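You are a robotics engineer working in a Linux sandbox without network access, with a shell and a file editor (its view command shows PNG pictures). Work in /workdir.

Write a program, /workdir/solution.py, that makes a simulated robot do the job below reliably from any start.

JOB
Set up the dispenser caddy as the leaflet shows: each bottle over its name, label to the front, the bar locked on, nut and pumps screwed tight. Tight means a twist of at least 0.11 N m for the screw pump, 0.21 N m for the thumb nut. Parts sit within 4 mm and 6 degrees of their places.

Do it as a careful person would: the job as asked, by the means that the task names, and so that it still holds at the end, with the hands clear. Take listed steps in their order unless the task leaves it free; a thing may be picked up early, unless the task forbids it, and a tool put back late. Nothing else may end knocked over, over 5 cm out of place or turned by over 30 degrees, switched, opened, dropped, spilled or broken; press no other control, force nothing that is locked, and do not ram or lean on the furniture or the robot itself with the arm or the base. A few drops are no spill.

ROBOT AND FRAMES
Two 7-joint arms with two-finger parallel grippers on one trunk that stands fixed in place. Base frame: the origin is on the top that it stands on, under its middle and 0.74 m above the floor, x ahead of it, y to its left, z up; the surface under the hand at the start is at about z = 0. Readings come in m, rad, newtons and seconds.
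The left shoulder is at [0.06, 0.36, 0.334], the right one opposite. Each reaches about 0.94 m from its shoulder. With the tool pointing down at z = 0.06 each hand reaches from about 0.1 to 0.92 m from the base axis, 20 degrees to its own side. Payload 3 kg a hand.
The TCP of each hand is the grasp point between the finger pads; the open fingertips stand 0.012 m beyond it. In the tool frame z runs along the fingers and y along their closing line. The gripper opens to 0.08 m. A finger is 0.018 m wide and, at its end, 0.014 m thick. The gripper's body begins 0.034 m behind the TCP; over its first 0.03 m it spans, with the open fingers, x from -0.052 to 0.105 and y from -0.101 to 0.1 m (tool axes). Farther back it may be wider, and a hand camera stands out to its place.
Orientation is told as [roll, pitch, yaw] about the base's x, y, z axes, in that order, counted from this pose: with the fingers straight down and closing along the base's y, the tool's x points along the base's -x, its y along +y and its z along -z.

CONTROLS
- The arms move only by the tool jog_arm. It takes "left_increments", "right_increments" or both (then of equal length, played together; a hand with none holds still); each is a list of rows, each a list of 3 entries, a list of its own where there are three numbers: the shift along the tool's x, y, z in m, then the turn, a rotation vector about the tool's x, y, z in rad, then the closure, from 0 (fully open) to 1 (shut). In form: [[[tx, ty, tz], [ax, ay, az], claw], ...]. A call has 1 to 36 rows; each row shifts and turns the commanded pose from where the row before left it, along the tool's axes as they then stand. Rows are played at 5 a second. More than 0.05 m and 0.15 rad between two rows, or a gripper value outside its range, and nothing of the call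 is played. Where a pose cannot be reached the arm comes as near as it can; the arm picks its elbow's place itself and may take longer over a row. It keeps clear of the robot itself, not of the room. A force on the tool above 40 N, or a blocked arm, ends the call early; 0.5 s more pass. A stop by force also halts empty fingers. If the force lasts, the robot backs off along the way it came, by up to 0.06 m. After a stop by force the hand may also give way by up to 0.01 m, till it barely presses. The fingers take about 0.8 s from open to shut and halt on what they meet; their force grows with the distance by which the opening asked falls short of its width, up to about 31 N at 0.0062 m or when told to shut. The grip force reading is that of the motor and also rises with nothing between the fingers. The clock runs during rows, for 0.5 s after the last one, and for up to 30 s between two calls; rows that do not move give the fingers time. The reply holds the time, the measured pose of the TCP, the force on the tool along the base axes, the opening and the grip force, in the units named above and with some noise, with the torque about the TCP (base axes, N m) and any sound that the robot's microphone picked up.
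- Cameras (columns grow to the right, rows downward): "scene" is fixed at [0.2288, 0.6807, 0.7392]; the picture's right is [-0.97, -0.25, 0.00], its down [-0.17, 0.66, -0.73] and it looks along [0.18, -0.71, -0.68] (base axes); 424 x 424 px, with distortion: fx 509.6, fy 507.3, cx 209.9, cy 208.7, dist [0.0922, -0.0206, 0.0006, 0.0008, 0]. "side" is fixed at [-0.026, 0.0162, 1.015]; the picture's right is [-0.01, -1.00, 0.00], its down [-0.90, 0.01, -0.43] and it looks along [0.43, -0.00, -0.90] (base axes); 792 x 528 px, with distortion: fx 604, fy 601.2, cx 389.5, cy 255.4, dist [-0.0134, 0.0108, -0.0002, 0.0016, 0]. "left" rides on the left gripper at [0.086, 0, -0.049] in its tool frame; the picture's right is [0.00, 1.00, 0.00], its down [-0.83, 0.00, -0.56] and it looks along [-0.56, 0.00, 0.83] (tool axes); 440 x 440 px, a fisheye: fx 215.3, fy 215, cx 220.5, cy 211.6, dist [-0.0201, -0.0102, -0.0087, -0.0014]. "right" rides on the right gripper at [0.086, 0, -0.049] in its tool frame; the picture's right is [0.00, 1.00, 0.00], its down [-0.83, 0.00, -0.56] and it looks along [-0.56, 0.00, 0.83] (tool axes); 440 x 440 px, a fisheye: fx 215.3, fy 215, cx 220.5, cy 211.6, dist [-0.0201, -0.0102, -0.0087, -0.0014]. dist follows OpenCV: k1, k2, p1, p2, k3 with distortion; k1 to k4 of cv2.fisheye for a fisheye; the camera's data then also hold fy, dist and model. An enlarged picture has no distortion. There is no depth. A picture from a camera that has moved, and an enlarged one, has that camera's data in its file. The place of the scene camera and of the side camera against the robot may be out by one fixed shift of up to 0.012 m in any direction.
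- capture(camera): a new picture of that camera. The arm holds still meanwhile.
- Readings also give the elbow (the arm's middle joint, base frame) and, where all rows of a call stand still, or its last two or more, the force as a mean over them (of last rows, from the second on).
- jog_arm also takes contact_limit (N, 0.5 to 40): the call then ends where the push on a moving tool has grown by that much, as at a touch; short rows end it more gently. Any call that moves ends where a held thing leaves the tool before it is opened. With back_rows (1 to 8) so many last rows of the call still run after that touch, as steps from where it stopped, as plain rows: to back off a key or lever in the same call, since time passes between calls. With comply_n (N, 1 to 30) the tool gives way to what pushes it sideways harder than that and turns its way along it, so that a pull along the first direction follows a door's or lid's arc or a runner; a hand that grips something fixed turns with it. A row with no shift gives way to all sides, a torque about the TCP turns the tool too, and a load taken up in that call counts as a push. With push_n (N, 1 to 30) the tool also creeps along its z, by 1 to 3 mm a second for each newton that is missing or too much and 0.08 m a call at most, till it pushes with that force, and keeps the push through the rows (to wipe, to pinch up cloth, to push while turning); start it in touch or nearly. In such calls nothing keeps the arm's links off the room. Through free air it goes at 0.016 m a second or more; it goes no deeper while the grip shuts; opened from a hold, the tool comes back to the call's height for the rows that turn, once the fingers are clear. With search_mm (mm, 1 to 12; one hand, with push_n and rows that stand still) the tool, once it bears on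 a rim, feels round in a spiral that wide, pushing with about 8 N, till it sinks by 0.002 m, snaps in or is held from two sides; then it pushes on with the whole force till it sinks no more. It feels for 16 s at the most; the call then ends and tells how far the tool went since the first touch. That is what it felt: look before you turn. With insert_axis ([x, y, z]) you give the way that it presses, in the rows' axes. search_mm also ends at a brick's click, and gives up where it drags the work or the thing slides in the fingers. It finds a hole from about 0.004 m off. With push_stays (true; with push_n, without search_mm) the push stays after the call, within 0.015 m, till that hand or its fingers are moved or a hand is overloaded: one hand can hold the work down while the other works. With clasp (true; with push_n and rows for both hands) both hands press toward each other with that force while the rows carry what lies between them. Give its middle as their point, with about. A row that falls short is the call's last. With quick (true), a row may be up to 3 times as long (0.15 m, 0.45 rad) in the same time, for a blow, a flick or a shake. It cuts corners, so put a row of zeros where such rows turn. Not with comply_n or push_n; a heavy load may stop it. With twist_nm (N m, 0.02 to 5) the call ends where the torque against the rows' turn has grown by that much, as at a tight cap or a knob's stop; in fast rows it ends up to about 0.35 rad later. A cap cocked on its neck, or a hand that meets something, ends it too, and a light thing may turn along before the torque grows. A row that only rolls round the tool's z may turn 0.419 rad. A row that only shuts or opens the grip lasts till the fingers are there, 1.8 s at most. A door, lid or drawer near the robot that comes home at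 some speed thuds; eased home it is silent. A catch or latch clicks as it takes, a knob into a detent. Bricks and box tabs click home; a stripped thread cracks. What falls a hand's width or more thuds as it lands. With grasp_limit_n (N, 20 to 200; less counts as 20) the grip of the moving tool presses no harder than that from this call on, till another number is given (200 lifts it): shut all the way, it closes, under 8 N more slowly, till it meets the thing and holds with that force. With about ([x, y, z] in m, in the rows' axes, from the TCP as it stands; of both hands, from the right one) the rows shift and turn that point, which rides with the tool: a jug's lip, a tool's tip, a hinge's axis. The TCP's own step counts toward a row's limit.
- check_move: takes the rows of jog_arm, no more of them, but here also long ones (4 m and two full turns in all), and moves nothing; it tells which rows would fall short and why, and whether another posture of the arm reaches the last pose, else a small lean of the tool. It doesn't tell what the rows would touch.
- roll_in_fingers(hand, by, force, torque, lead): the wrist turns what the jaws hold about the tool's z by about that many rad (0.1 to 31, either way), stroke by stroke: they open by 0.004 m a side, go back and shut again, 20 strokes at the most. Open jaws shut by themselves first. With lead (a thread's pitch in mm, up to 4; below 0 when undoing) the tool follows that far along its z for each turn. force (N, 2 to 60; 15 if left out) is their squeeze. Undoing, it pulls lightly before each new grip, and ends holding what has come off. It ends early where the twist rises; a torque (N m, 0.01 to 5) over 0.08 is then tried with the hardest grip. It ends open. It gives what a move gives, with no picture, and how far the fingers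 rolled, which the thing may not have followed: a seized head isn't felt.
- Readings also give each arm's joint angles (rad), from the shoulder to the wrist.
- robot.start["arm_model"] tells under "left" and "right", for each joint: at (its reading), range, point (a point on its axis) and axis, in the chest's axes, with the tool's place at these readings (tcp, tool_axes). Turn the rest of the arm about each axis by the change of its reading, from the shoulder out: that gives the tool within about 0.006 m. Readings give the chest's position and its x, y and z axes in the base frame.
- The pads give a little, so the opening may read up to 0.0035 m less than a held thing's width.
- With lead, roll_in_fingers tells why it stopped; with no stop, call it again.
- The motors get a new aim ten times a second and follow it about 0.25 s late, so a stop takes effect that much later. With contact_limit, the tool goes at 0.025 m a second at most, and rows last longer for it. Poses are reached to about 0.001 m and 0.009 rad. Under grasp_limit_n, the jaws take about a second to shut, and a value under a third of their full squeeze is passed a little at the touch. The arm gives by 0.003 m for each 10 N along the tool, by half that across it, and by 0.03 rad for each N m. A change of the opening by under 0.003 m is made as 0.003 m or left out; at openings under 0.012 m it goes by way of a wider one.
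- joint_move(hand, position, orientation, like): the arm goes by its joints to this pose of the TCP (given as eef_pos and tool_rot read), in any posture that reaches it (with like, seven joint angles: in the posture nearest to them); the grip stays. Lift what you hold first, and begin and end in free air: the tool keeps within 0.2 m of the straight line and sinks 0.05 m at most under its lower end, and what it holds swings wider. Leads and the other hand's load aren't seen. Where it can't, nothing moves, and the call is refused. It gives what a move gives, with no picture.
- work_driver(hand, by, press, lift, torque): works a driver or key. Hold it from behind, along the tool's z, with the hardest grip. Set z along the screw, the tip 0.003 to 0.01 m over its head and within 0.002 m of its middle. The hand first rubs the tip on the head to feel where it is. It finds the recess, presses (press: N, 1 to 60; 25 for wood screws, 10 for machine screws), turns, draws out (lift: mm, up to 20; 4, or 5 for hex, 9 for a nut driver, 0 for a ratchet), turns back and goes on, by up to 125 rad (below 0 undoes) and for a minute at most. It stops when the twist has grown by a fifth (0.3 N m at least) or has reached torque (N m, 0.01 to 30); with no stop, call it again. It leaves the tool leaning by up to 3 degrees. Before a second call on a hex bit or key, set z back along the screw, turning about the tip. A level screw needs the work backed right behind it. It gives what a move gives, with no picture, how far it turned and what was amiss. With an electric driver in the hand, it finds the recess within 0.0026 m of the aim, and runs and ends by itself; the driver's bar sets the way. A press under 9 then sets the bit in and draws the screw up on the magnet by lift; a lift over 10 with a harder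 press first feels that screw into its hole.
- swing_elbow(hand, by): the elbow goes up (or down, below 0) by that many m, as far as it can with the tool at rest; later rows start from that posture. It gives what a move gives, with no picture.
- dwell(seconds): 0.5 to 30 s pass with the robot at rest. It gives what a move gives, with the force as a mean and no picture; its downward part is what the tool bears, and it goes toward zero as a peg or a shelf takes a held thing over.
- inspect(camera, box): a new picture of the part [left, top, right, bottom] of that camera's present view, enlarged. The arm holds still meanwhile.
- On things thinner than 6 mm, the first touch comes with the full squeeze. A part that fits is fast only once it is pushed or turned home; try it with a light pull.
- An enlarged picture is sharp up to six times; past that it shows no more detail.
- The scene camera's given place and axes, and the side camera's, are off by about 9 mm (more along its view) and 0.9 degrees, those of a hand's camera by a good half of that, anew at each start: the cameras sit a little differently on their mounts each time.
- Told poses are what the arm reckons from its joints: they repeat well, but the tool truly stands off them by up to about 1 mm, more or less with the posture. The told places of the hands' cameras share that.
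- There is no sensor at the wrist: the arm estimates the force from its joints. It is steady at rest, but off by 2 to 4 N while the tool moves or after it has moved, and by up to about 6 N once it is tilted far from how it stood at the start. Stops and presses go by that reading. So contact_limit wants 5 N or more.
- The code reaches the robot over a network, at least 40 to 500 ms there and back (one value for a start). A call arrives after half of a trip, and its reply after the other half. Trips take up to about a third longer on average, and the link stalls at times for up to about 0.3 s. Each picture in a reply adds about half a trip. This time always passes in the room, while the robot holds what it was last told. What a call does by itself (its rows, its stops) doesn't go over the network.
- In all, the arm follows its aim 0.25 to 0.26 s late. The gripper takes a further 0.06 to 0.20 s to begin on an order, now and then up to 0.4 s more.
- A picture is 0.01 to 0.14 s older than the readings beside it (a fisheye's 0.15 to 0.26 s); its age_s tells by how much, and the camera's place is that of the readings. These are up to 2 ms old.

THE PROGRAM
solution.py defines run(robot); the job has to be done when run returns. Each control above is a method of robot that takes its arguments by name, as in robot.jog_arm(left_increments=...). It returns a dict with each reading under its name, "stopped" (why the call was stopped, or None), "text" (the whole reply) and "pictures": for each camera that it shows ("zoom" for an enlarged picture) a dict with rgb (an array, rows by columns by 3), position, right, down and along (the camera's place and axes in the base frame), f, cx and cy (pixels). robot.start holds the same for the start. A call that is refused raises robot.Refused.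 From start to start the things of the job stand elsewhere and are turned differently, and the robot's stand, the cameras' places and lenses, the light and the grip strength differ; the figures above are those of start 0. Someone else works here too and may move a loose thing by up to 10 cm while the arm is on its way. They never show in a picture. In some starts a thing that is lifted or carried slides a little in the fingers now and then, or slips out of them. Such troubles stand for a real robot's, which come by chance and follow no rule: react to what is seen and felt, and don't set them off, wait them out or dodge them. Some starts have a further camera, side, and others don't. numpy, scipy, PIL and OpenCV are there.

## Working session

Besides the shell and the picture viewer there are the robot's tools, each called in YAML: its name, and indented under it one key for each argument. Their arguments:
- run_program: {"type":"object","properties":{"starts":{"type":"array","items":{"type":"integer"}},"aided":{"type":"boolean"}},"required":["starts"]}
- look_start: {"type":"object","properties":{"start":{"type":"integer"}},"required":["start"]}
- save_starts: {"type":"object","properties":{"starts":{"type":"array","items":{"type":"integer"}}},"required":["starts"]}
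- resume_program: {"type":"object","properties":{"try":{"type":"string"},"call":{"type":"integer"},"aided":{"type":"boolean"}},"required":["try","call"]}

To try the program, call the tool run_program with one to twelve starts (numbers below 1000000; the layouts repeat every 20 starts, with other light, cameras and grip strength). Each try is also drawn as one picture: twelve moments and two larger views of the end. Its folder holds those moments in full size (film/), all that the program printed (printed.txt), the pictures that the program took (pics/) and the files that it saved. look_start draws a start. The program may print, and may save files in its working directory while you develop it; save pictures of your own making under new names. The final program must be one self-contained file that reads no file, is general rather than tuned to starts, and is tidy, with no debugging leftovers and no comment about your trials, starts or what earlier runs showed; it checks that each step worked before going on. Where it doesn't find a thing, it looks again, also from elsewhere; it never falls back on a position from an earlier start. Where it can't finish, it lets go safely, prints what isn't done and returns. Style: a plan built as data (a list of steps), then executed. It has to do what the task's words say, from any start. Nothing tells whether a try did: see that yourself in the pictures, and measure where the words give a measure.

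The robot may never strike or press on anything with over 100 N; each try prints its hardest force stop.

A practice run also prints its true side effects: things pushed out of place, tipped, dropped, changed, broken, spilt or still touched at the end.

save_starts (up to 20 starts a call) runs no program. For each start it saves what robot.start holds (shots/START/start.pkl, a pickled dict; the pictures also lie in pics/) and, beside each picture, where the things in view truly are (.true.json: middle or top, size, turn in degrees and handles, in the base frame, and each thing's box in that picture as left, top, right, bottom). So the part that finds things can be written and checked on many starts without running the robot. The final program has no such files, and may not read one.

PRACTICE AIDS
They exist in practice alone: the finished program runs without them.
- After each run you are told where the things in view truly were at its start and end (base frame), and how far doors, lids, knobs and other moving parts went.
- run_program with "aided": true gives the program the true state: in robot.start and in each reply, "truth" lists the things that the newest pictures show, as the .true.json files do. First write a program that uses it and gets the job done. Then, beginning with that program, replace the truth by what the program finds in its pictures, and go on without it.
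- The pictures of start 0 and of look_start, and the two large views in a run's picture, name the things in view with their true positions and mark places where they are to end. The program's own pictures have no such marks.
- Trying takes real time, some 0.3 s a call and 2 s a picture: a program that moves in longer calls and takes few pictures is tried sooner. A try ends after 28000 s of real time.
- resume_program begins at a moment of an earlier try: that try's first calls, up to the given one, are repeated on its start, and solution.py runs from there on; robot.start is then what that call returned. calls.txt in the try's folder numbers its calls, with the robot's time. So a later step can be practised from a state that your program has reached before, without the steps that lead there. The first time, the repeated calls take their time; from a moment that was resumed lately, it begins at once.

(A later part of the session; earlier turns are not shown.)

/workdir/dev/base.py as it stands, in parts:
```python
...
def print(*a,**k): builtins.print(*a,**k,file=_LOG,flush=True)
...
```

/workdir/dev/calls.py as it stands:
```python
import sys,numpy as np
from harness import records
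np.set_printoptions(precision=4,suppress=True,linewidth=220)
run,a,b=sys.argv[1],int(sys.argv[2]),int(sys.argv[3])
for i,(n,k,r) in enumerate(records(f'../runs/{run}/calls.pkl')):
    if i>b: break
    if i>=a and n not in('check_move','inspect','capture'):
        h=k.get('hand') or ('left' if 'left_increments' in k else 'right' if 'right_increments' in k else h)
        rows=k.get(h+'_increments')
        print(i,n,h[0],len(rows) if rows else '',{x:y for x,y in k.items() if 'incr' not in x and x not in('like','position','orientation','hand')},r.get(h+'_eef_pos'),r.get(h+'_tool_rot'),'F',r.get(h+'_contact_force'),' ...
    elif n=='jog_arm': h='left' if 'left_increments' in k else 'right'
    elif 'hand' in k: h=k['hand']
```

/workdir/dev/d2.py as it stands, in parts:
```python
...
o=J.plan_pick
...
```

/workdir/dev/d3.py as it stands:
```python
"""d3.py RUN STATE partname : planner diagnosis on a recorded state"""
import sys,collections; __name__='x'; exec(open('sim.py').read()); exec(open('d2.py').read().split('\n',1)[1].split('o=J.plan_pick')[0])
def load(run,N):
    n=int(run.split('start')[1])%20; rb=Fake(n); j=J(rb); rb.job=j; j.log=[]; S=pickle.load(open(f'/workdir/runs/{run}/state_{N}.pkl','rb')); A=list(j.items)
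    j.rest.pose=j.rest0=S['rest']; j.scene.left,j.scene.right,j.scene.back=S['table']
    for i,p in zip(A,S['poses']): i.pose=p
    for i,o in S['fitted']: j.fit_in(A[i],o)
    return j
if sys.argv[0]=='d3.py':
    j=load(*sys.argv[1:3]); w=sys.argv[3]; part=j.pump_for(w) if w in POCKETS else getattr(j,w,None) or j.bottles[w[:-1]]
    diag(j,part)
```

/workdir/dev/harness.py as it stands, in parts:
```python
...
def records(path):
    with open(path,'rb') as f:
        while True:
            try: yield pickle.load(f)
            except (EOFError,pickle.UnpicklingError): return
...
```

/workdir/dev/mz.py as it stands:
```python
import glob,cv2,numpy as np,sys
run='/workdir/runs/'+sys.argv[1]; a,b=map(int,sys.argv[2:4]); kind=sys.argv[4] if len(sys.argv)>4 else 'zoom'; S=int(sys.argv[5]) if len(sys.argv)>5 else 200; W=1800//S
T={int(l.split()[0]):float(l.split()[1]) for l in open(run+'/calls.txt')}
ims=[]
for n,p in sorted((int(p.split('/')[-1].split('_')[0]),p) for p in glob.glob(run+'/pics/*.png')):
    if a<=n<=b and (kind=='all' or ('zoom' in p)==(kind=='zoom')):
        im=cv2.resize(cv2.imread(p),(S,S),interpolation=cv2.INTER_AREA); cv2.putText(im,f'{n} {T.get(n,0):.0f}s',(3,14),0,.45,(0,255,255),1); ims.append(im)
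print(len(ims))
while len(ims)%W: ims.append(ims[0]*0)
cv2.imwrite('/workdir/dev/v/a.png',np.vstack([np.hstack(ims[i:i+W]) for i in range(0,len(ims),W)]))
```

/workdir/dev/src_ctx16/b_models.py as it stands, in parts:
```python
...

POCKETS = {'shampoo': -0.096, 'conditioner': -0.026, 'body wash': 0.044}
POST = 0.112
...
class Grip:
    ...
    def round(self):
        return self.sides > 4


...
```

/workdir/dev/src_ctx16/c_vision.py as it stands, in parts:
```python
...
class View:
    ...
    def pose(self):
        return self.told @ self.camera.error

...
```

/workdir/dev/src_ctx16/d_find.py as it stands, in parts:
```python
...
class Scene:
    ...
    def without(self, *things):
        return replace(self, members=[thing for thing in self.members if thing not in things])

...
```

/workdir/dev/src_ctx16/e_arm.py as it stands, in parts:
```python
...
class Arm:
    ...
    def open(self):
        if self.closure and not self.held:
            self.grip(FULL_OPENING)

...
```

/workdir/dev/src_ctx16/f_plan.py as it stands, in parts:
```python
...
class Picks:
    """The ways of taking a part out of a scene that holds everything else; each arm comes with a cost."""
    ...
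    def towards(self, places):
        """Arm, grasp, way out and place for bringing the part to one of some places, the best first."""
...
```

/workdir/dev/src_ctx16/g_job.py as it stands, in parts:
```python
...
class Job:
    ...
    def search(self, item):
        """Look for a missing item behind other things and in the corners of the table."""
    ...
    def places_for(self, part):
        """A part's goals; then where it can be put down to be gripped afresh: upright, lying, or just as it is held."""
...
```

```bash
cd /workdir/dev && export OMP_NUM_THREADS=1; cat > d15.py <<'EOF'
import sys,time; exec(open('d3.py').read().split("if sys.argv[0]")[0])
def ana(run,N,name='body wash'):
    j=load(run,N); part=min(j.pumps,key=lambda p:p.pose[2,3]); part.goals=[j.necks[n] for n in POCKETS if not any(p.name=='pump' and abs(o[0,3]-POCKETS[n])<.01 for p,o in j.fitted.items())][:1]
    scene, arms = j.scene.without(part), {arm: 0 for arm in j.arms}
    picks=Picks(part,scene,arms); classes=list(itertools.islice(j.places_for(part),3)); better=classes[0]+classes[1]
    print(run,N,part.pose[:3,3],part.pose[:3,2],[len(c) for c in classes],[len(list(picks.towards(c))) for c in classes[:2]])
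    t=time.time(); seen=[]
    for *plan,place in picks.towards(classes[2]):
        if place in seen: continue
        seen.append(place); t0=time.time(); ok=next(Picks(replace(part,pose=place.pose),scene,arms).towards(better),None)
        print('  ',place.pose[:3,3],place.pose[:3,2],place.pose[:3,0],round(place.cost,1),ok and (ok[0].side,ok[3].anchor.name),f'{time.time()-t0:.1f}s')
    print('all places by cost')
    for place in sorted(classes[2],key=lambda p:p.cost)[:0]:
        ok=next(Picks(replace(part,pose=place.pose),scene,arms).towards(better),None); print('  ',place.pose[:3,3],place.pose[:3,2],round(place.cost,1),ok and (ok[0].side,ok[3].anchor.name))
for a in sys.argv[1:]: ana(*a.split(':'))
EOF
python3 d15.py 057_start165:1196 057_start165:1232 2>&1 | cut -c1-200; for r in 056_start141 056_start147 051_start120 051_start124; do grep -E "PICK pump|SET pump|locate pump v2|trouble" ../runs/$r/log.txt | tail -14 | cut -c1-150; echo; done
```

```text
057_start165 1196 [ 0.4  -0.35  0.01] [ 0.99 -0.11  0.  ] [1, 36, 1152] [0, 0]
   [ 0.51 -0.4   0.02] [0. 1. 0.] [-0.6  0.  -0.8] 6.4 ('right', 'pump stand') 3.3s
   [ 0.36 -0.39  0.02] [0.71 0.71 0.  ] [-0.43  0.43 -0.8 ] 6.3 ('right', 'pump stand') 2.2s
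   [ 0.25 -0.13  0.02] [-0.71  0.71  0.  ] [-0.43 -0.43 -0.8 ] 6.3 ('left', 'pump stand') 5.1s
   [ 0.36 -0.39  0.02] [ 1. -0.  0.] [ 0.   0.6 -0.8] 6.4 ('right', 'pump stand') 2.8s
   [ 0.51 -0.4   0.02] [-1.  0.  0.] [-0.  -0.6 -0.8] 7.3 None 1.3s
   [ 0.51 -0.4   0.03] [-0.71  0.71  0.  ] [-0.56 -0.56 -0.6 ] 8.6 ('right', 'pump stand') 2.9s
   [ 0.51 -0.4   0.03] [0. 1. 0.] [-0.8  0.  -0.6] 8.6 ('right', 'pump stand') 3.1s
   [ 0.36 -0.39  0.03] [0. 1. 0.] [-0.8  0.  -0.6] 8.8 ('right', 'pump stand') 3.1s
all places by cost
057_start165 1232 [ 0.51 -0.41  0.01] [-0.06  1.    0.  ] [1, 36, 1152] [0, 21]
   [ 0.51 -0.4   0.02] [0. 1. 0.] [-0.6  0.  -0.8] 6.4 ('right', 'pump stand') 3.0s
   [ 0.25 -0.13  0.02] [-0.71  0.71  0.  ] [-0.43 -0.43 -0.8 ] 6.3 ('left', 'pump stand') 4.6s
   [ 0.36 -0.39  0.02] [0.71 0.71 0.  ] [-0.43  0.43 -0.8 ] 6.3 ('right', 'pump stand') 2.1s
   [ 0.36 -0.39  0.02] [ 1. -0.  0.] [ 0.   0.6 -0.8] 6.4 ('right', 'pump stand') 3.3s
   [ 0.25 -0.13  0.02] [ 1. -0.  0.] [ 0.   0.6 -0.8] 6.3 ('right', 'pump stand') 4.8s
   [ 0.51 -0.4   0.02] [-1.  0.  0.] [-0.  -0.6 -0.8] 7.3 None 1.2s
all places by cost
[ 996  1750 2095]  locate pump v2 s0.6 m0.85 o0.72 sc17 [354.9 101.7 114. ] y-82 t0.0 err[-0.7  0.4 -0.5] dy-1 T0
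[1114  1957 2311]  locate pump v2 s0.5 m0.67 o0.65 sc14 [ 348.8 -363.3   14.5] y-81 t90.0 err[0.3 0.8 0.1] dy0 T90
[1117  1957 2374] PICK pump right spot[16.2 -2.  20.5] z[-0.99  0.12 -0.  ] x[-0.12 -0.99  0.  ] out [ 0.  0. 40.]
[1135  2022 2402] SET pump True z -0.6 on ('table', array([ 0.5 , -0.45,  0.01]), np.float64(0.0))
[1150  2045 2419]  locate pump v2 s0.6 m0.67 o0.58 sc20 [ 497.2 -451.9   13.8] y46 t90.0 err[ 9.2 11.   9.7] dy-179 T90
[1153  2045 2468] PICK pump right spot[ 0.  0. 16.] z[ 0.61  0.79 -0.  ] x[0. 0. 1.] out [ 0.  0. 40.]
[1170  2104 2493] SET pump True z -1.7 on ('table', array([ 0.5 , -0.45,  0.01]), np.float64(0.0))
[1186  2126 2517]  locate pump v2 s0.6 m0.71 o0.62 sc19 [ 500.9 -449.1   14.5] y-90 t90.0 err[-0.6  2.   0.1] dy0 T90
[1189  2126 2541] PICK pump right spot[ 0.  0. 16.] z[-0.92 -0.39 -0.  ] x[-0. -0.  1.] out [ 0.  0. 40.]
[1204  2178 2562] SET pump True z -0.0 on ('table', array([ 0.5 , -0.45,  0.01]), np.float64(0.0))
[1219  2203 2579]  locate pump v2 s0.6 m0.71 o0.61 sc24 [ 500.7 -448.7   14.4] y180 t89.8 err[ 0.5  0.9 -0. ] dy1 T90
[1222  2203 2582] PICK pump right spot[ 6.2  2.6 22.7] z[-0.65 -0.28 -0.71] x[ 0.65  0.28 -0.71] out [ 0.  0. 40.]
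[1254  2261 2635] SET pump True z 0.9 on caddy
[1270  2284 2657]  locate pump v2 s0.4 m0.80 o0.63 sc13 [362.9  31.8 114. ] y-85 t0.0 err[-0.8  1.  -0.5] dy-0 T0

[ 966  1620 2076]  locate pump v2 s0.6 m0.77 o0.76 sc20 [ 265.2 -357.1   94. ] y-90 t0.0 err[ 0.5 -0.1 -0.5] dy-0 T0
[ 969  1620 2081] PICK pump right spot[ 0.   6.7 22.7] z[-0.   -0.71 -0.71] x[-0.   -0.71  0.71] out [  0.   0. 108.]
[ 991  1666 2124] SET pump True z -0.2 on caddy
[1007  1689 2152]  locate pump v2 s0.3 m0.82 o0.73 sc9 [ 340.3 -117.6  114.1] y-77 t0.0 err[ 0.8  0.5 -0.4] dy0 T0
[1121  1874 2373]  locate pump v2 s0.5 m0.59 o0.67 sc14 [ 229.9 -492.8   14.5] y-124 t90.0 err[0.7 0.2 0.1] dy1 T90
[1124  1874 2402] PICK pump right spot[  4.    1.7 -52.5] z[-0.8  -0.34  0.5 ] x[0.46 0.2  0.87] out [ 0.  0. 40.]
[1143  1933 2430] SET pump True z -0.7 on ('table', array([ 0.43, -0.56,  0.01]), np.float64(0.0))
[1160  1956 2449]  locate pump v2 s0.7 m0.74 o0.59 sc21 [ 430.4 -561.3   13.8] y-43 t89.9 err[-0.1  0.8 -0.6] dy1 T90
[1163  1956 2454] PICK pump right spot[ 7.6  3.2 20.7] z[-0.8  -0.34 -0.5 ] x[ 0.46  0.2  -0.87] out [ 0.  0. 40.]
[1186  2003 2504] SET pump True z 0.0 on ('table', array([ 0.43, -0.56,  0.01]), np.float64(0.0))
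[1203  2027 2521]  locate pump v2 s0.6 m0.72 o0.72 sc25 [ 427.3 -560.9   14.5] y179 t90.3 err[1.1 0.6 0.3] dy-0 T90
[1206  2027 2525] PICK pump right spot[ 6.2  2.6 22.7] z[-0.65 -0.27 -0.71] x[ 0.65  0.27 -0.71] out [ 0.  0. 40.]
[1237  2079 2567] SET pump True z 0.2 on caddy
[1252  2099 2584]  locate pump v2 s0.3 m0.84 o0.71 sc11 [ 351.7 -186.8  113.9] y-79 t0.0 err[ 0.2  0.5 -0.6] dy0 T0

[ 997  1511 2193]  locate pump v2 s0.5 m0.72 o0.77 sc12 [ 403.6 -170.1   24.5] y18 t90.2 err[ 0.3 -0.  -0.1] dy-1 T90
[1005  1544 2234] PICK pump right spot[  2.8   4.  -51.3] z[-0.55 -0.79  0.26] x[0.15 0.21 0.97] out [-45.   0.  43.]
[1029  1583 2271] SET pump True z -3.6 on ('table', array([ 0.34, -0.48,  0.02]), np.float64(0.0))
[1044  1603 2293]  locate pump v2 s0.5 m0.66 o0.63 sc15 [ 336.7 -477.3   16.8] y178 t90.2 err[ 1.3 -0.6  0.7] dy-1 T90
[1047  1603 2302] PICK pump right spot[ 5.4  4.  16.7] z[-0.56 -0.43 -0.71] x[ 0.56  0.43 -0.71] out [ 0.  0. 40.]
[1079  1656 2350] SET pump True z 0.8 on caddy
[1095  1676 2369]  locate pump v2 s0.3 m0.82 o0.74 sc8 [428.   95.8 113.7] y-82 t0.0 err[-0.6 -0.5 -0.8] dy0 T0
[1217  1863 2634]  locate pump v2 s0.5 m0.62 o0.77 sc17 [ 469.8 -364.2   14.5] y69 t90.0 err[-1.5 -0.1  0.1] dy-0 T90
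[1220  1863 2661] PICK pump right spot[ 7.6  3.2 20.8] z[-0.8  -0.34 -0.5 ] x[-0.46 -0.2   0.87] out [ 0.  0. 40.]
[1241  1928 2727] SET pump True z -0.2 on ('table', array([ 0.25, -0.13,  0.01]), np.float64(0.0))
[1257  1944 2747]  locate pump v2 s0.7 m0.78 o0.68 sc24 [ 245.6 -123.4   14.3] y134 t90.1 err[-1.2 -0.7 -0. ] dy-1 T90
[1260  1944 2753] PICK pump right spot[ 6.2  2.6 22.7] z[-0.65 -0.28 -0.71] x[ 0.65  0.28 -0.71] out [ 0.  0. 40.]
[1289  1996 2823] SET pump True z 0.2 on caddy
[1305  2016 2847]  locate pump v2 s0.2 m0.84 o0.74 sc7 [438.4  26.2 113.8] y-85 t0.0 err[-0.3 -0.6 -0.7] dy0 T0

[1016  1572 2290]  locate pump v2 s0.8 m0.87 o0.72 sc35 [ 362.  -142.4   94. ] y-83 t0.0 err[ 0.4 -0.5 -0.5] dy1 T0
[1019  1572 2301] PICK pump right spot[ 0.6  1.1 20.8] z[-0.13 -0.22 -0.97] x[ 0.48  0.84 -0.26] out [  0.   0. 108.]
[1043  1625 2352] SET pump True z -0.4 on caddy
[1058  1644 2371]  locate pump v2 s0.5 m0.87 o0.74 sc16 [319.6  86.3 113.9] y-76 t0.0 err[ 0.2 -0.7 -0.6] dy-0 T0
[1178  1824 2585]  locate pump v2 s0.7 m0.75 o0.69 sc17 [ 392.7 -346.8   14.5] y-95 t90.0 err[ 0.5 -0.4  0.1] dy0 T90
[1181  1824 2667] PICK pump right spot[  2.2   0.9 -50.6] z[-0.89 -0.38  0.26] x[0.24 0.1  0.97] out [ 0.  0. 40.]
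[1200  1885 2704] SET pump True z -2.4 on ('table', array([ 0.41, -0.43,  0.01]), np.float64(0.0))
[1215  1906 2726]  locate pump v2 s0.6 m0.73 o0.61 sc25 [ 409.  -432.7   12.1] y179 t90.0 err[ 0.6 -2.9 -2.3] dy-0 T90
[1218  1906 2740] PICK pump right spot[ 7.6  3.2 20.7] z[-0.8  -0.34 -0.5 ] x[ 0.46  0.19 -0.87] out [ 0.  0. 40.]
[1239  1957 2800] SET pump True z -0.8 on ('table', array([ 0.17, -0.08,  0.01]), np.float64(0.0))
[1255  1976 2822]  locate pump v2 s0.6 m0.70 o0.79 sc15 [164.5 -80.2  13.7] y177 t90.2 err[-0.2 -1.3 -0.7] dy-1 T90
[1258  1976 2830] PICK pump right spot[ 6.2  2.6 22.7] z[-0.65 -0.28 -0.71] x[ 0.65  0.28 -0.71] out [ 0.  0. 40.]
[1287  2026 2891] SET pump True z 0.4 on caddy
[1303  2045 2911]  locate pump v2 s0.4 m0.84 o0.76 sc13 [336.3  18.6 113.9] y-78 t0.0 err[ 0.8 -0.2 -0.6] dy0 T0
```

```bash
cd /workdir/dev && export OMP_NUM_THREADS=1; python3 - <<'EOF'
import sys; sys.path.insert(0,'/workdir/dev')
import harness
for i,(n,a,r) in enumerate(harness.records('/workdir/runs/057_start165/calls.pkl')):
    if 1232<=i<=1258 and n=='check_move': print(i,n,r['text'][:200].replace('\n',' '))
    if i>1260: break
EOF
python3 calls.py 057_start165 1244 1258 | cut -c1-130
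cat > d16.py <<'EOF'
import sys,time; exec(open('d3.py').read().split("if sys.argv[0]")[0])
def ana(run,N):
    j=load(run,N); part=min(j.pumps,key=lambda p:p.pose[2,3]); part.goals=[j.necks[n] for n in POCKETS if not any(p.name=='pump' and abs(o[0,3]-POCKETS[n])<.01 for p,o in j.fitted.items())][:1]
    j.busy=j.rig.arms['right']
    scene, arms = j.scene.without(part), {arm: .2*(arm is not j.busy) for arm in j.arms}
    picks=Picks(part,scene,arms); better=[]; print(run,N,part.pose[:3,3],part.pose[:3,2],part.pose[:3,0])
    for c,places in enumerate(j.places_for(part)):
        seen=[]
        for *plan,place in picks.towards(places):
            if place in seen: continue
            seen.append(place); ok=not better or next(Picks(replace(part,pose=place.pose),scene,arms).towards(better),None)
            print('  ',c,plan[0].side,plan[1][:3,2],place.pose[:3,3],place.pose[:3,2],place.pose[:3,0],round(place.cost,1),ok and (ok is True or (ok[0].side,ok[3].anchor.name if ok[3].anchor else 'flat')))
            if ok and len(seen)>=2 or len(seen)>7: break
        better+=places
for a in sys.argv[1:]: ana(*a.split(':'))
EOF
python3 d16.py 057_start165:1232 056_start147:1121 056_start147:1160 051_start124:1178 051_start124:1215 056_start141:1114 056_start141:1186 | cut -c1-200
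```

```text
1233 check_move every row is in reach
1234 check_move every row is in reach
1235 check_move every row is in reach
1249 check_move every row is in reach
1244 jog_arm r 2 {} [0.5067, -0.3859, 0.0219] [-0.007, 0.529, 1.635] F [4.8, -0.9, -0.8] T [-0.29, 0.49, -0.38] w 0.04 0.1 
1245 jog_arm r 2 {} [0.5068, -0.3861, 0.0231] [0.002, 0.519, 1.641] F [4.4, -1.1, -1.6] T [-0.29, 0.48, -0.39] w 0.04 0.0 
1246 jog_arm r 1 {'grasp_limit_n': 200} [0.5068, -0.3861, 0.0231] [0.002, 0.519, 1.641] F [4.8, -1.1, -1.4] T [-0.27, 0.5, -0.41] 
1247 dwell r  {'seconds': 0.6} [0.5068, -0.3861, 0.0231] [0.002, 0.519, 1.641] F [4.7, -1.2, -1.6] T [-0.28, 0.5, -0.41] w 0.0289 
1248 jog_arm r 8 {'contact_limit': 14} [0.507, -0.3868, 0.0624] [0.002, 0.519, 1.641] F [1.8, 0.4, -2.5] T [-0.54, 0.39, -0.43] w 
1250 jog_arm r 3 {} [0.5078, -0.386, 0.1307] [0.002, 0.519, 1.641] F [4.9, 0.2, -1.9] T [-0.18, 0.52, -0.36] w 0.0289 31.6 
1251 joint_move r  {} [0.4185, -0.3191, 0.1269] [-0.003, 0.37, 1.236] F [4.4, 0.6, -1.5] T [-0.17, 0.55, -0.25] w 0.0289 32.3 
1252 joint_move r  {} [0.3234, -0.2725, 0.1207] [0.077, 0.307, 0.853] F [3.1, 0.6, -0.9] T [-0.26, 0.43, -0.16] w 0.0289 32.2 
1253 joint_move r  {} [0.2986, -0.2032, 0.1215] [0.19, 0.349, 0.491] F [4.6, -0.7, -1.3] T [0.15, 0.61, -0.11] w 0.0289 31.9 
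1254 joint_move r  {} [0.2675, -0.1263, 0.1305] [0.286, 0.498, 0.143] F [4.2, -1.8, -0.7] T [0.26, 0.54, -0.06] w 0.0289 31.9 
1255 jog_arm r 4 {} [0.2678, -0.1281, 0.0534] [0.276, 0.501, 0.142] F [2.8, 0.0, -0.1] T [-0.05, 0.24, 0.03] w 0.0289 32.1 
1256 jog_arm r 2 {} [0.2666, -0.1271, 0.0533] [0.286, 0.499, 0.147] F [2.8, -0.3, -0.9] T [0.02, 0.4, -0.04] w 0.0289 32.2 
1257 jog_arm r 2 {} [0.2674, -0.127, 0.0542] [0.286, 0.501, 0.147] F [2.7, -0.3, -1.1] T [0.08, 0.39, 0.05] w 0.0289 31.8 
1258 jog_arm r 29 {'contact_limit': 7} [0.2675, -0.1254, 0.0277] [0.278, 0.503, 0.136] F [2.3, -0.7, 3.8] T [-0.03, 0.45, 0.05] w 
057_start165 1232 [ 0.51 -0.41  0.01] [-0.06  1.    0.  ] [-0.39 -0.02 -0.92]
   1 right [ 0.8  -0.34 -0.5 ] [ 0.44 -0.22  0.09] [0. 0. 1.] [-0.32  0.95  0.  ] 0.4 ('right', 'caddy')
   1 right [ 0.8  -0.34 -0.5 ] [ 0.44 -0.22  0.09] [0. 0. 1.] [-0.75  0.66  0.  ] 0.4 ('right', 'caddy')
   2 right [ 0.92 -0.39  0.  ] [ 0.51 -0.4   0.02] [0. 1. 0.] [-0.6  0.  -0.8] 6.4 ('right', 'pump stand')
   2 right [ 0.92 -0.39  0.  ] [ 0.25 -0.13  0.02] [-0.71  0.71  0.  ] [-0.43 -0.43 -0.8 ] 6.3 ('right', 'pump stand')
056_start147 1121 [ 0.23 -0.49  0.01] [-0.83  0.56  0.  ] [-0.22 -0.32  0.92]
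   2 right [-0.8  -0.34  0.5 ] [ 0.43 -0.56  0.01] [-0.71 -0.71  0.  ] [ 0.28 -0.28  0.92] 4.0 ('right', 'pump stand')
   2 right [-0.8  -0.34  0.5 ] [0.27 0.14 0.01] [0.71 0.71 0.  ] [-0.28  0.28  0.92] 3.7 ('right', 'caddy')
056_start147 1160 [ 0.43 -0.56  0.01] [-0.68 -0.73  0.  ] [ 0.29 -0.27  0.92]
   0 right [-0.8  -0.34 -0.5 ] [ 0.35 -0.19  0.11] [0. 0. 1.] [ 0.23 -0.97  0.  ] 0.0 True
   1 right [-0.8  -0.34 -0.5 ] [ 0.27 -0.42  0.09] [0. 0. 1.] [ 0. -1.  0.] 2.5 ('right', 'caddy')
   1 right [-0.8  -0.34 -0.5 ] [ 0.27 -0.42  0.09] [0. 0. 1.] [ 0.5  -0.87  0.  ] 2.6 ('right', 'caddy')
   2 right [-0.92 -0.39 -0.  ] [ 0.43 -0.56  0.01] [0. 1. 0.] [-0.39 -0.    0.92] 2.8 ('right', 'caddy')
   2 right [-0.92 -0.39 -0.  ] [ 0.45 -0.4   0.01] [ 0. -1.  0.] [0.39 0.   0.92] 3.0 ('right', 'caddy')
051_start124 1178 [ 0.39 -0.35  0.01] [-1.    0.09  0.  ] [-0.03 -0.39  0.92]
   2 right [-0.99  0.12 -0.  ] [ 0.17 -0.08  0.01] [0. 1. 0.] [ 0.6 -0.   0.8] 4.2 None
   2 right [-0.99 -0.14  0.  ] [ 0.17 -0.08  0.01] [0. 1. 0.] [ 0.12 -0.    0.99] 4.6 None
   2 right [-0.89 -0.38  0.26] [ 0.17 -0.08  0.02] [ 0. -1.  0.] [0.6 0.  0.8] 14.5 None
   2 right [-0.89 -0.38  0.26] [ 0.41 -0.43  0.01] [-0.71  0.71  0.  ] [-0.28 -0.28  0.92] 30.0 None
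   2 right [-0.89 -0.38  0.26] [ 0.41 -0.43  0.01] [-1.  0.  0.] [-0.   -0.39  0.92] 30.0 None
   2 right [-0.89 -0.38  0.26] [ 0.41 -0.43  0.01] [0. 1. 0.] [-0.39 -0.    0.92] 30.0 ('right', 'caddy')
051_start124 1215 [ 0.41 -0.43  0.01] [0.03 1.   0.  ] [-0.39  0.01  0.92]
   0 right [-0.8  -0.34 -0.5 ] [0.34 0.02 0.11] [0. 0. 1.] [ 0.26 -0.96  0.  ] 0.0 True
   1 right [-0.8  -0.34 -0.5 ] [ 0.39 -0.27  0.09] [0. 0. 1.] [-0.26 -0.97  0.  ] 0.6 ('right', 'caddy')
   2 right [-0.89 -0.38 -0.26] [ 0.17 -0.08  0.01] [0. 1. 0.] [-0.39 -0.    0.92] 4.0 ('right', 'caddy')
   2 right [-0.92 -0.39 -0.  ] [0.09 0.12 0.02] [ 0.71 -0.71  0.  ] [0.43 0.43 0.8 ] 5.6 None
   2 right [-0.92 -0.39  0.  ] [ 0.17 -0.08  0.01] [0. 1. 0.] [ 0.12 -0.    0.99] 4.6 None
   2 right [-0.89 -0.38  0.26] [ 0.17 -0.08  0.02] [ 0. -1.  0.] [0.6 0.  0.8] 14.5 None
   2 right [-0.79 -0.61  0.  ] [ 0.17 -0.08  0.03] [ 0. -1.  0.] [0.92 0.   0.39] 18.2 ('left', 'caddy')
056_start141 1114 [ 0.35 -0.36  0.01] [-0.99 -0.16  0.  ] [ 0.06 -0.38  0.92]
   2 right [-0.93  0.38 -0.  ] [ 0.5  -0.45  0.01] [0.71 0.71 0.  ] [ 0.28 -0.28  0.92] 2.9 None
   2 right [-0.99  0.12 -0.  ] [ 0.5  -0.45  0.01] [-0.71  0.71  0.  ] [0.28 0.28 0.92] 2.8 None
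   2 right [-0.93  0.38 -0.  ] [ 0.35 -0.45  0.01] [ 1. -0.  0.] [-0.  -0.6  0.8] 2.9 None
   2 right [-0.99  0.12 -0.  ] [ 0.35 -0.45  0.01] [ 1. -0.  0.] [-0.   -0.39  0.92] 2.9 None
   2 right [-0.99  0.12 -0.  ] [ 0.5  -0.45  0.01] [0. 1. 0.] [ 0.6 -0.   0.8] 2.9 None
   2 right [-0.99  0.12 -0.  ] [ 0.5  -0.45  0.01] [0. 1. 0.] [ 0.12 -0.    0.99] 3.5 None
   2 right [-0.93  0.38 -0.  ] [ 0.54 -0.31  0.01] [ 0. -1.  0.] [-0.6  0.   0.8] 3.5 None
   2 right [-0.99  0.12 -0.  ] [ 0.5  -0.45  0.01] [-0.71  0.71  0.  ] [-0.09 -0.09  0.99] 3.5 ('right', 'caddy')
056_start141 1186 [ 0.5  -0.45  0.01] [-1. -0.  0.] [ 0.   -0.39  0.92]
   2 right [-0.92 -0.39 -0.  ] [ 0.5  -0.45  0.01] [0. 1. 0.] [-0.39 -0.    0.92] 2.9 ('right', 'caddy')
   2 right [-0.92 -0.39 -0.  ] [ 0.54 -0.31  0.01] [ 0. -1.  0.] [0.39 0.   0.92] 3.5 ('right', 'caddy')
```

```bash
cd /workdir/runs && python3 - <<'EOF'
import glob,re
for f in sorted(glob.glob('0[345]*/log.txt')):
    L=open(f).read().split('\n'); pick=None
    for l in L:
        if 'PICK' in l and 'NO PICK' not in l: pick=l; ev=[]
        elif pick and ('trouble' in l or 'SET' in l):
            m=re.search(r'z\[([^\]]*)\]',pick); z=[float(v) for v in m.group(1).split()]
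            if abs(z[2]+.5)<.02: print(f[:12],pick[1:6],pick.split('PICK')[1][:60],'|',l[18:90])
            if 'False' not in l: pick=None
EOF
```

```text
030_start17/ 1432   pump right spot[ 7.6  3.2 20.8] z[-0.8  -0.34 -0.5 ] x[-0.4 | SET pump True z -0.6 on pump stand
031_start0/l  539   nut right spot[-8.2 -0.  19.3] z[ 0.87  0.   -0.5 ] x[0.5   | SET nut True z -0.0 on ('table', array([ 0.34, -0.48,  0.01]), np.float6
031_start0/l  585   nut right spot[-8.2  0.  19.2] z[ 0.87 -0.   -0.5 ] x[ 0.5  | SET nut True z 0.0 on caddy
031_start0/l 1099   pump right spot[ 7.6  3.2 20.8] z[-0.8  -0.34 -0.5 ] x[-0.4 | SET pump True z -1.2 on pump stand
031_start0/l 1355   pump right spot[ 7.6  3.2 20.7] z[-0.8  -0.34 -0.5 ] x[ 0.4 | SET pump True z -0.1 on ('table', array([ 0.34, -0.48,  0.01]), np.float
031_start0/l 1396   pump right spot[ 7.6  3.2 20.8] z[-0.8  -0.34 -0.5 ] x[ 0.4 | SET pump True z 1.7 on caddy
031_start17/ 1041   pump right spot[ 7.6  3.2 20.8] z[-0.8  -0.34 -0.5 ] x[-0.4 | SET pump True z 0.8 on ('table', array([ 0.54, -0.41,  0.01]), np.float6
031_start17/ 1083   pump right spot[ 7.6  3.2 20.8] z[-0.8  -0.34 -0.5 ] x[-0.4 | SET pump True z 1.1 on pump stand
031_start4/l 1148   pump right spot[ 7.6  3.2 20.8] z[-0.8  -0.33 -0.5 ] x[ 0.4 | SET pump True z 1.3 on caddy
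036_start20/  912   pump right spot[ 7.6  3.2 20.8] z[-0.8  -0.34 -0.5 ] x[-0.4 | SET pump True z 2.3 on pump stand
036_start26/ 1355   pump right spot[ 7.6  3.2 20.8] z[-0.8  -0.34 -0.5 ] x[ 0.4 | SET pump True z 0.7 on pump stand
036_start34/ 1090   pump right spot[ 7.6  3.2 20.7] z[-0.8  -0.34 -0.5 ] x[ 0.4 | SET pump False z 23.9 on ('table', array([ 0.36, -0.49,  0.01]), np.floa
036_start34/ 1090   pump right spot[ 7.6  3.2 20.7] z[-0.8  -0.34 -0.5 ] x[ 0.4 | SET pump True z -2.5 on ('table', array([ 0.49, -0.49,  0.03]), np.float
036_start34/ 1140   pump right spot[ 7.6  3.2 20.8] z[-0.8  -0.34 -0.5 ] x[-0.4 | ## trouble: the pump has slipped
044_start22/ 1216   pump right spot[ 7.6  3.2 20.8] z[-0.8  -0.34 -0.5 ] x[-0.4 | SET pump True z -0.6 on pump stand
044_start23/ 1084   pump right spot[ 7.6  3.2 20.8] z[-0.8  -0.34 -0.5 ] x[-0.4 | SET pump True z -0.8 on pump stand
044_start40/  969   pump right spot[ 7.6  3.2 20.8] z[-0.8  -0.34 -0.5 ] x[-0.4 | SET pump True z -0.8 on pump stand
044_start45/ 1111   pump right spot[-6.6  5.  20.8] z[ 0.69 -0.52 -0.5 ] x[-0.4 | SET pump True z 3.1 on pump stand
044_start54/ 1036   pump right spot[ 7.6  3.2 20.7] z[-0.8  -0.34 -0.5 ] x[ 0.4 | SET pump True z 2.5 on pump stand
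046_start46/   46   pump right spot[ 7.6  3.2 20.7] z[-0.8  -0.34 -0.5 ] x[ 0.4 | SET pump True z -0.0 on ('table', array([ 0.46, -0.48,  0.01]), np.float
046_start46/   81   pump right spot[ 7.6  3.2 20.8] z[-0.8  -0.34 -0.5 ] x[ 0.4 | SET pump False z 85.9 on pump stand
046_start46/   81   pump right spot[ 7.6  3.2 20.8] z[-0.8  -0.34 -0.5 ] x[ 0.4 | ## trouble: the right arm was stopped: stopped in row 9 (right hand): th
046_start46/  268   pump right spot[ 7.6  3.2 20.8] z[-0.8  -0.34 -0.5 ] x[ 0.4 | SET pump True z 1.9 on pump stand
049_start100  241   conditioner bottle right spot[ 0.  0. 85.] z[-0.   -0.87 -0 | SET conditioner bottle True z 0.1 on ('table', array([ 0.52, -0.5 ,  0. 
049_start100  532   conditioner bottle right spot[-0.  -8.2 49.8] z[ 0.    0.87 | SET conditioner bottle True z -0.1 on ('table', array([ 0.34, -0.48,  0.
049_start104 1188   pump right spot[ 7.6  3.2 20.7] z[-0.8  -0.34 -0.5 ] x[ 0.4 | SET pump True z 0.5 on pump stand
049_start80/ 1185   pump right spot[ 7.6  3.2 20.7] z[-0.8  -0.34 -0.5 ] x[ 0.4 | ## trouble: the pump stand is not where it was
049_start80/ 1415   pump right spot[ 7.6  3.2 20.7] z[-0.8  -0.34 -0.5 ] x[ 0.4 | SET pump True z 1.2 on pump stand
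049_start84/ 1281   pump right spot[ 7.6  3.2 20.7] z[-0.8  -0.34 -0.5 ] x[ 0.4 | SET pump True z 0.1 on pump stand
049_start94/ 1037   pump right spot[ 7.6  3.2 20.7] z[-0.8  -0.34 -0.5 ] x[ 0.4 | SET pump True z 0.0 on ('table', array([ 0.32, -0.5 ,  0.01]), np.float6
049_start97/ 1086   pump right spot[ 7.6  3.2 20.8] z[-0.8  -0.34 -0.5 ] x[-0.4 | SET pump True z -2.1 on ('table', array([ 0.54, -0.41,  0.02]), np.float
051_start114 1060   pump right spot[ 7.6  3.2 20.7] z[-0.8  -0.34 -0.5 ] x[ 0.4 | SET pump True z 0.4 on pump stand
051_start117 1134   pump right spot[ 7.6  3.2 20.8] z[-0.8  -0.34 -0.5 ] x[-0.4 | SET pump True z 0.1 on pump stand
051_start120 1220   pump right spot[ 7.6  3.2 20.8] z[-0.8  -0.34 -0.5 ] x[-0.4 | SET pump True z -0.2 on ('table', array([ 0.25, -0.13,  0.01]), np.float
051_start122  208   conditioner bottle left spot[ 0.  0. 85.] z[ 0.87  0.   -0. | SET conditioner bottle True z -1.0 on ('table', array([0.31, 0.53, 0.02]
051_start122 1166   pump right spot[ 7.6  3.2 20.8] z[-0.8  -0.34 -0.5 ] x[-0.4 | SET pump True z 0.3 on pump stand
051_start124 1218   pump right spot[ 7.6  3.2 20.7] z[-0.8  -0.34 -0.5 ] x[ 0.4 | SET pump True z -0.8 on ('table', array([ 0.17, -0.08,  0.01]), np.float
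056_start140 1202   pump right spot[ 7.6  3.2 20.7] z[-0.8  -0.34 -0.5 ] x[ 0.4 | SET pump True z 0.6 on caddy
056_start142 1127   pump right spot[ 7.6  3.2 20.7] z[-0.8  -0.34 -0.5 ] x[ 0.4 | SET pump True z -0.5 on caddy
056_start144 1186   pump right spot[ 7.6  3.2 20.8] z[-0.8  -0.34 -0.5 ] x[ 0.4 | SET pump True z 0.9 on caddy
056_start147 1163   pump right spot[ 7.6  3.2 20.7] z[-0.8  -0.34 -0.5 ] x[ 0.4 | SET pump True z 0.0 on ('table', array([ 0.43, -0.56,  0.01]), np.float6
056_start154 1054   pump right spot[ 7.6  3.2 20.7] z[-0.8  -0.34 -0.5 ] x[ 0.4 | SET pump True z 0.3 on ('table', array([ 0.36, -0.49,  0.01]), np.float6
056_start157 1070   pump right spot[ 7.6  3.2 20.8] z[-0.8  -0.34 -0.5 ] x[ 0.4 | SET pump True z -0.1 on caddy
057_start163 1065   pump right spot[ 7.6  3.2 20.8] z[-0.8  -0.34 -0.5 ] x[-0.4 | SET pump True z 0.2 on pump stand
057_start165 1235   pump right spot[-7.6  3.2 20.8] z[ 0.8  -0.34 -0.5 ] x[-0.4 | SET pump True z -1.1 on ('table', array([ 0.25, -0.13,  0.02]), np.float
057_start165 1277   pump right spot[-7.6  3.2 20.8] z[ 0.8  -0.34 -0.5 ] x[-0.4 | SET pump True z -0.1 on pump stand
```

```bash
cd /workdir && python3 dev/mz.py 060_start206 1 175 zoom 200; grep -c "do not agree" runs/0[45]*/printed.txt | grep -v ":0"; grep -h "calibrate" runs/05[167]_*/log.txt runs/049_*/log.txt | awk '{for(i=1;i<=NF;i++) if($i=="calibrate") print $(i+1)}' | sort -n | tr '\n' ' '
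```

```text
15
runs/047_start67/printed.txt:2
runs/049_start79/printed.txt:1
runs/051_start111/printed.txt:1
runs/056_start147/printed.txt:1
0.42 0.49 0.5 0.5 0.53 0.53 0.53 0.53 0.54 0.55 0.57 0.57 0.58 0.59 0.6 0.61 0.61 0.61 0.61 0.63 0.65 0.67 0.67 0.68 0.69 0.71 0.71 0.71 0.72 0.73 0.74 0.74 0.75 0.75 0.75 0.77 0.78 0.79 0.8 0.8 0.81 0.82 0.82 0.83 0.83 0.84 0.84 0.84 0.85 0.86 0.86 0.86 0.86 0.88 0.88 0.89 0.89 0.9 0.9 0.91 0.91 0.91 0.91 0.92 0.92 0.93 0.94 0.94 0.94 0.94 0.95 0.96 0.98 1.0 1.0 1.0 1.0 1.01 1.01 1.02 1.03 1.04 1.05 1.08 1.11 1.12 1.12 1.13 1.13 1.18 1.19 1.32 1.32 1.36 1.4 1.49 2.94 8.15 17.1 
```

View /workdir/dev/v/a.png

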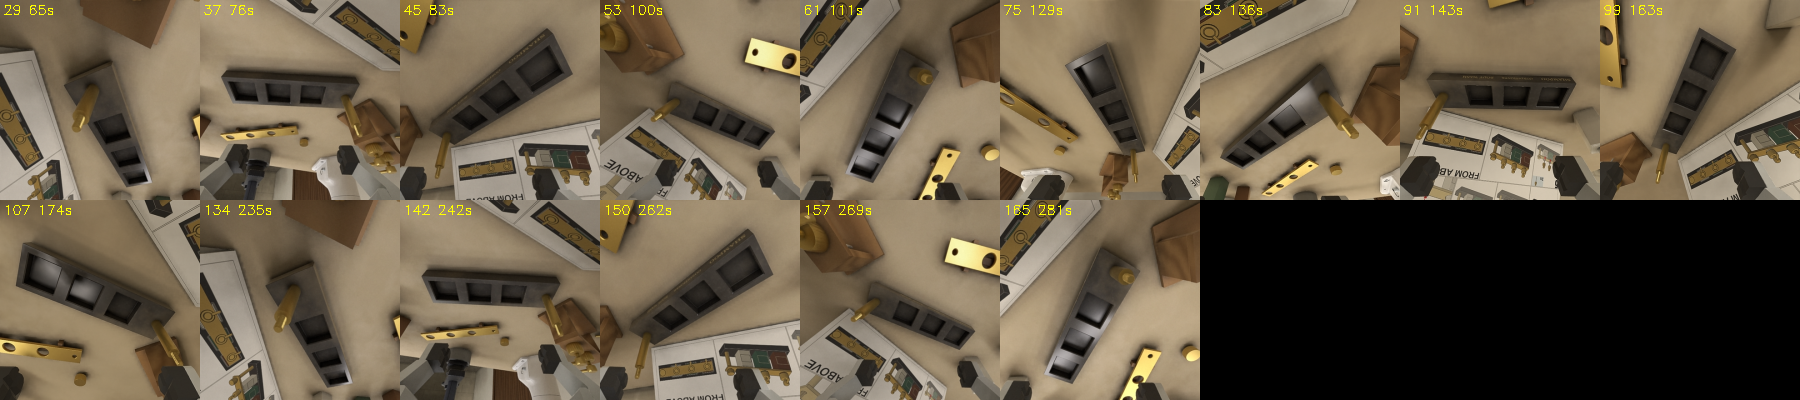

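```bash
cd /workdir && cmp solution.py dev/final_v2.py && echo same && wc -l solution.py && grep -n "1.05" src/*.py && grep -n "def calibrate" -A70 src/*.py | head -150
```

```text
same
2339 solution.py
src/e_arm.py:188:        if twist > 2.6 or lean > 1.05 or not 0.18 < span < 0.715:
src/d_find.py:255:def calibrate(camera, item, views, scene):
src/d_find.py-256-    """Correct a camera's mount until its views agree on where an item stands; returns how far they still differ."""
src/d_find.py-257-    def unpack(values):
src/d_find.py-258-        return nudged(frame(), values[:6], 0 * Z), nudged(start, np.r_[values[6:8], 0, 0, 0, values[8]], start[:3, 3])
src/d_find.py-259-
src/d_find.py-260-    def misfits(values):
src/d_find.py-261-        error, pose = unpack(values)
src/d_find.py-262-        return [step_between(pose, told @ error @ seen, apply(pose, item.shape.middle)) for told, seen, _ in sightings]
src/d_find.py-263-
src/d_find.py-264-    def residuals(values):
src/d_find.py-265-        weighted = [weight @ misfit for (_, _, weight), misfit in zip(sightings, misfits(values))]
src/d_find.py-266-        return np.concatenate(weighted + [values[:6] / np.repeat((0.005, 0.01), 3)])
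src/d_find.py-267-
src/d_find.py-268-    for play in [RESTING] + [freedom(0.004, 0.02)] * 3 + [freedom(0.002, 0.015)] * 2:
src/d_find.py-269-        start, sightings = item.pose, []
src/d_find.py-270-        for view in views:
src/d_find.py-271-            fit = evidence_on(item, [view], scene).settle(start, play)
src/d_find.py-272-            doubt = np.linalg.inv(fit.information + np.eye(6)) + np.diag(np.repeat((0.0005, 0.003), 3) ** 2)
src/d_find.py-273-            if play is RESTING:
src/d_find.py-274-                doubt += np.diag(np.repeat((0.002, 0.03), 3) ** 2)
src/d_find.py-275-            sightings.append((view.told, inverse(view.pose) @ fit.pose, np.linalg.inv(np.linalg.cholesky(doubt))))
src/d_find.py-276-        values = least_squares(residuals, np.zeros(9), x_scale=0.01, loss='soft_l1').x
src/d_find.py-277-        camera.error, item.pose = unpack(values)
src/d_find.py-278-    return max(np.linalg.norm(misfit[:3]) for misfit in misfits(values))
src/d_find.py-279-
src/d_find.py-280-
```

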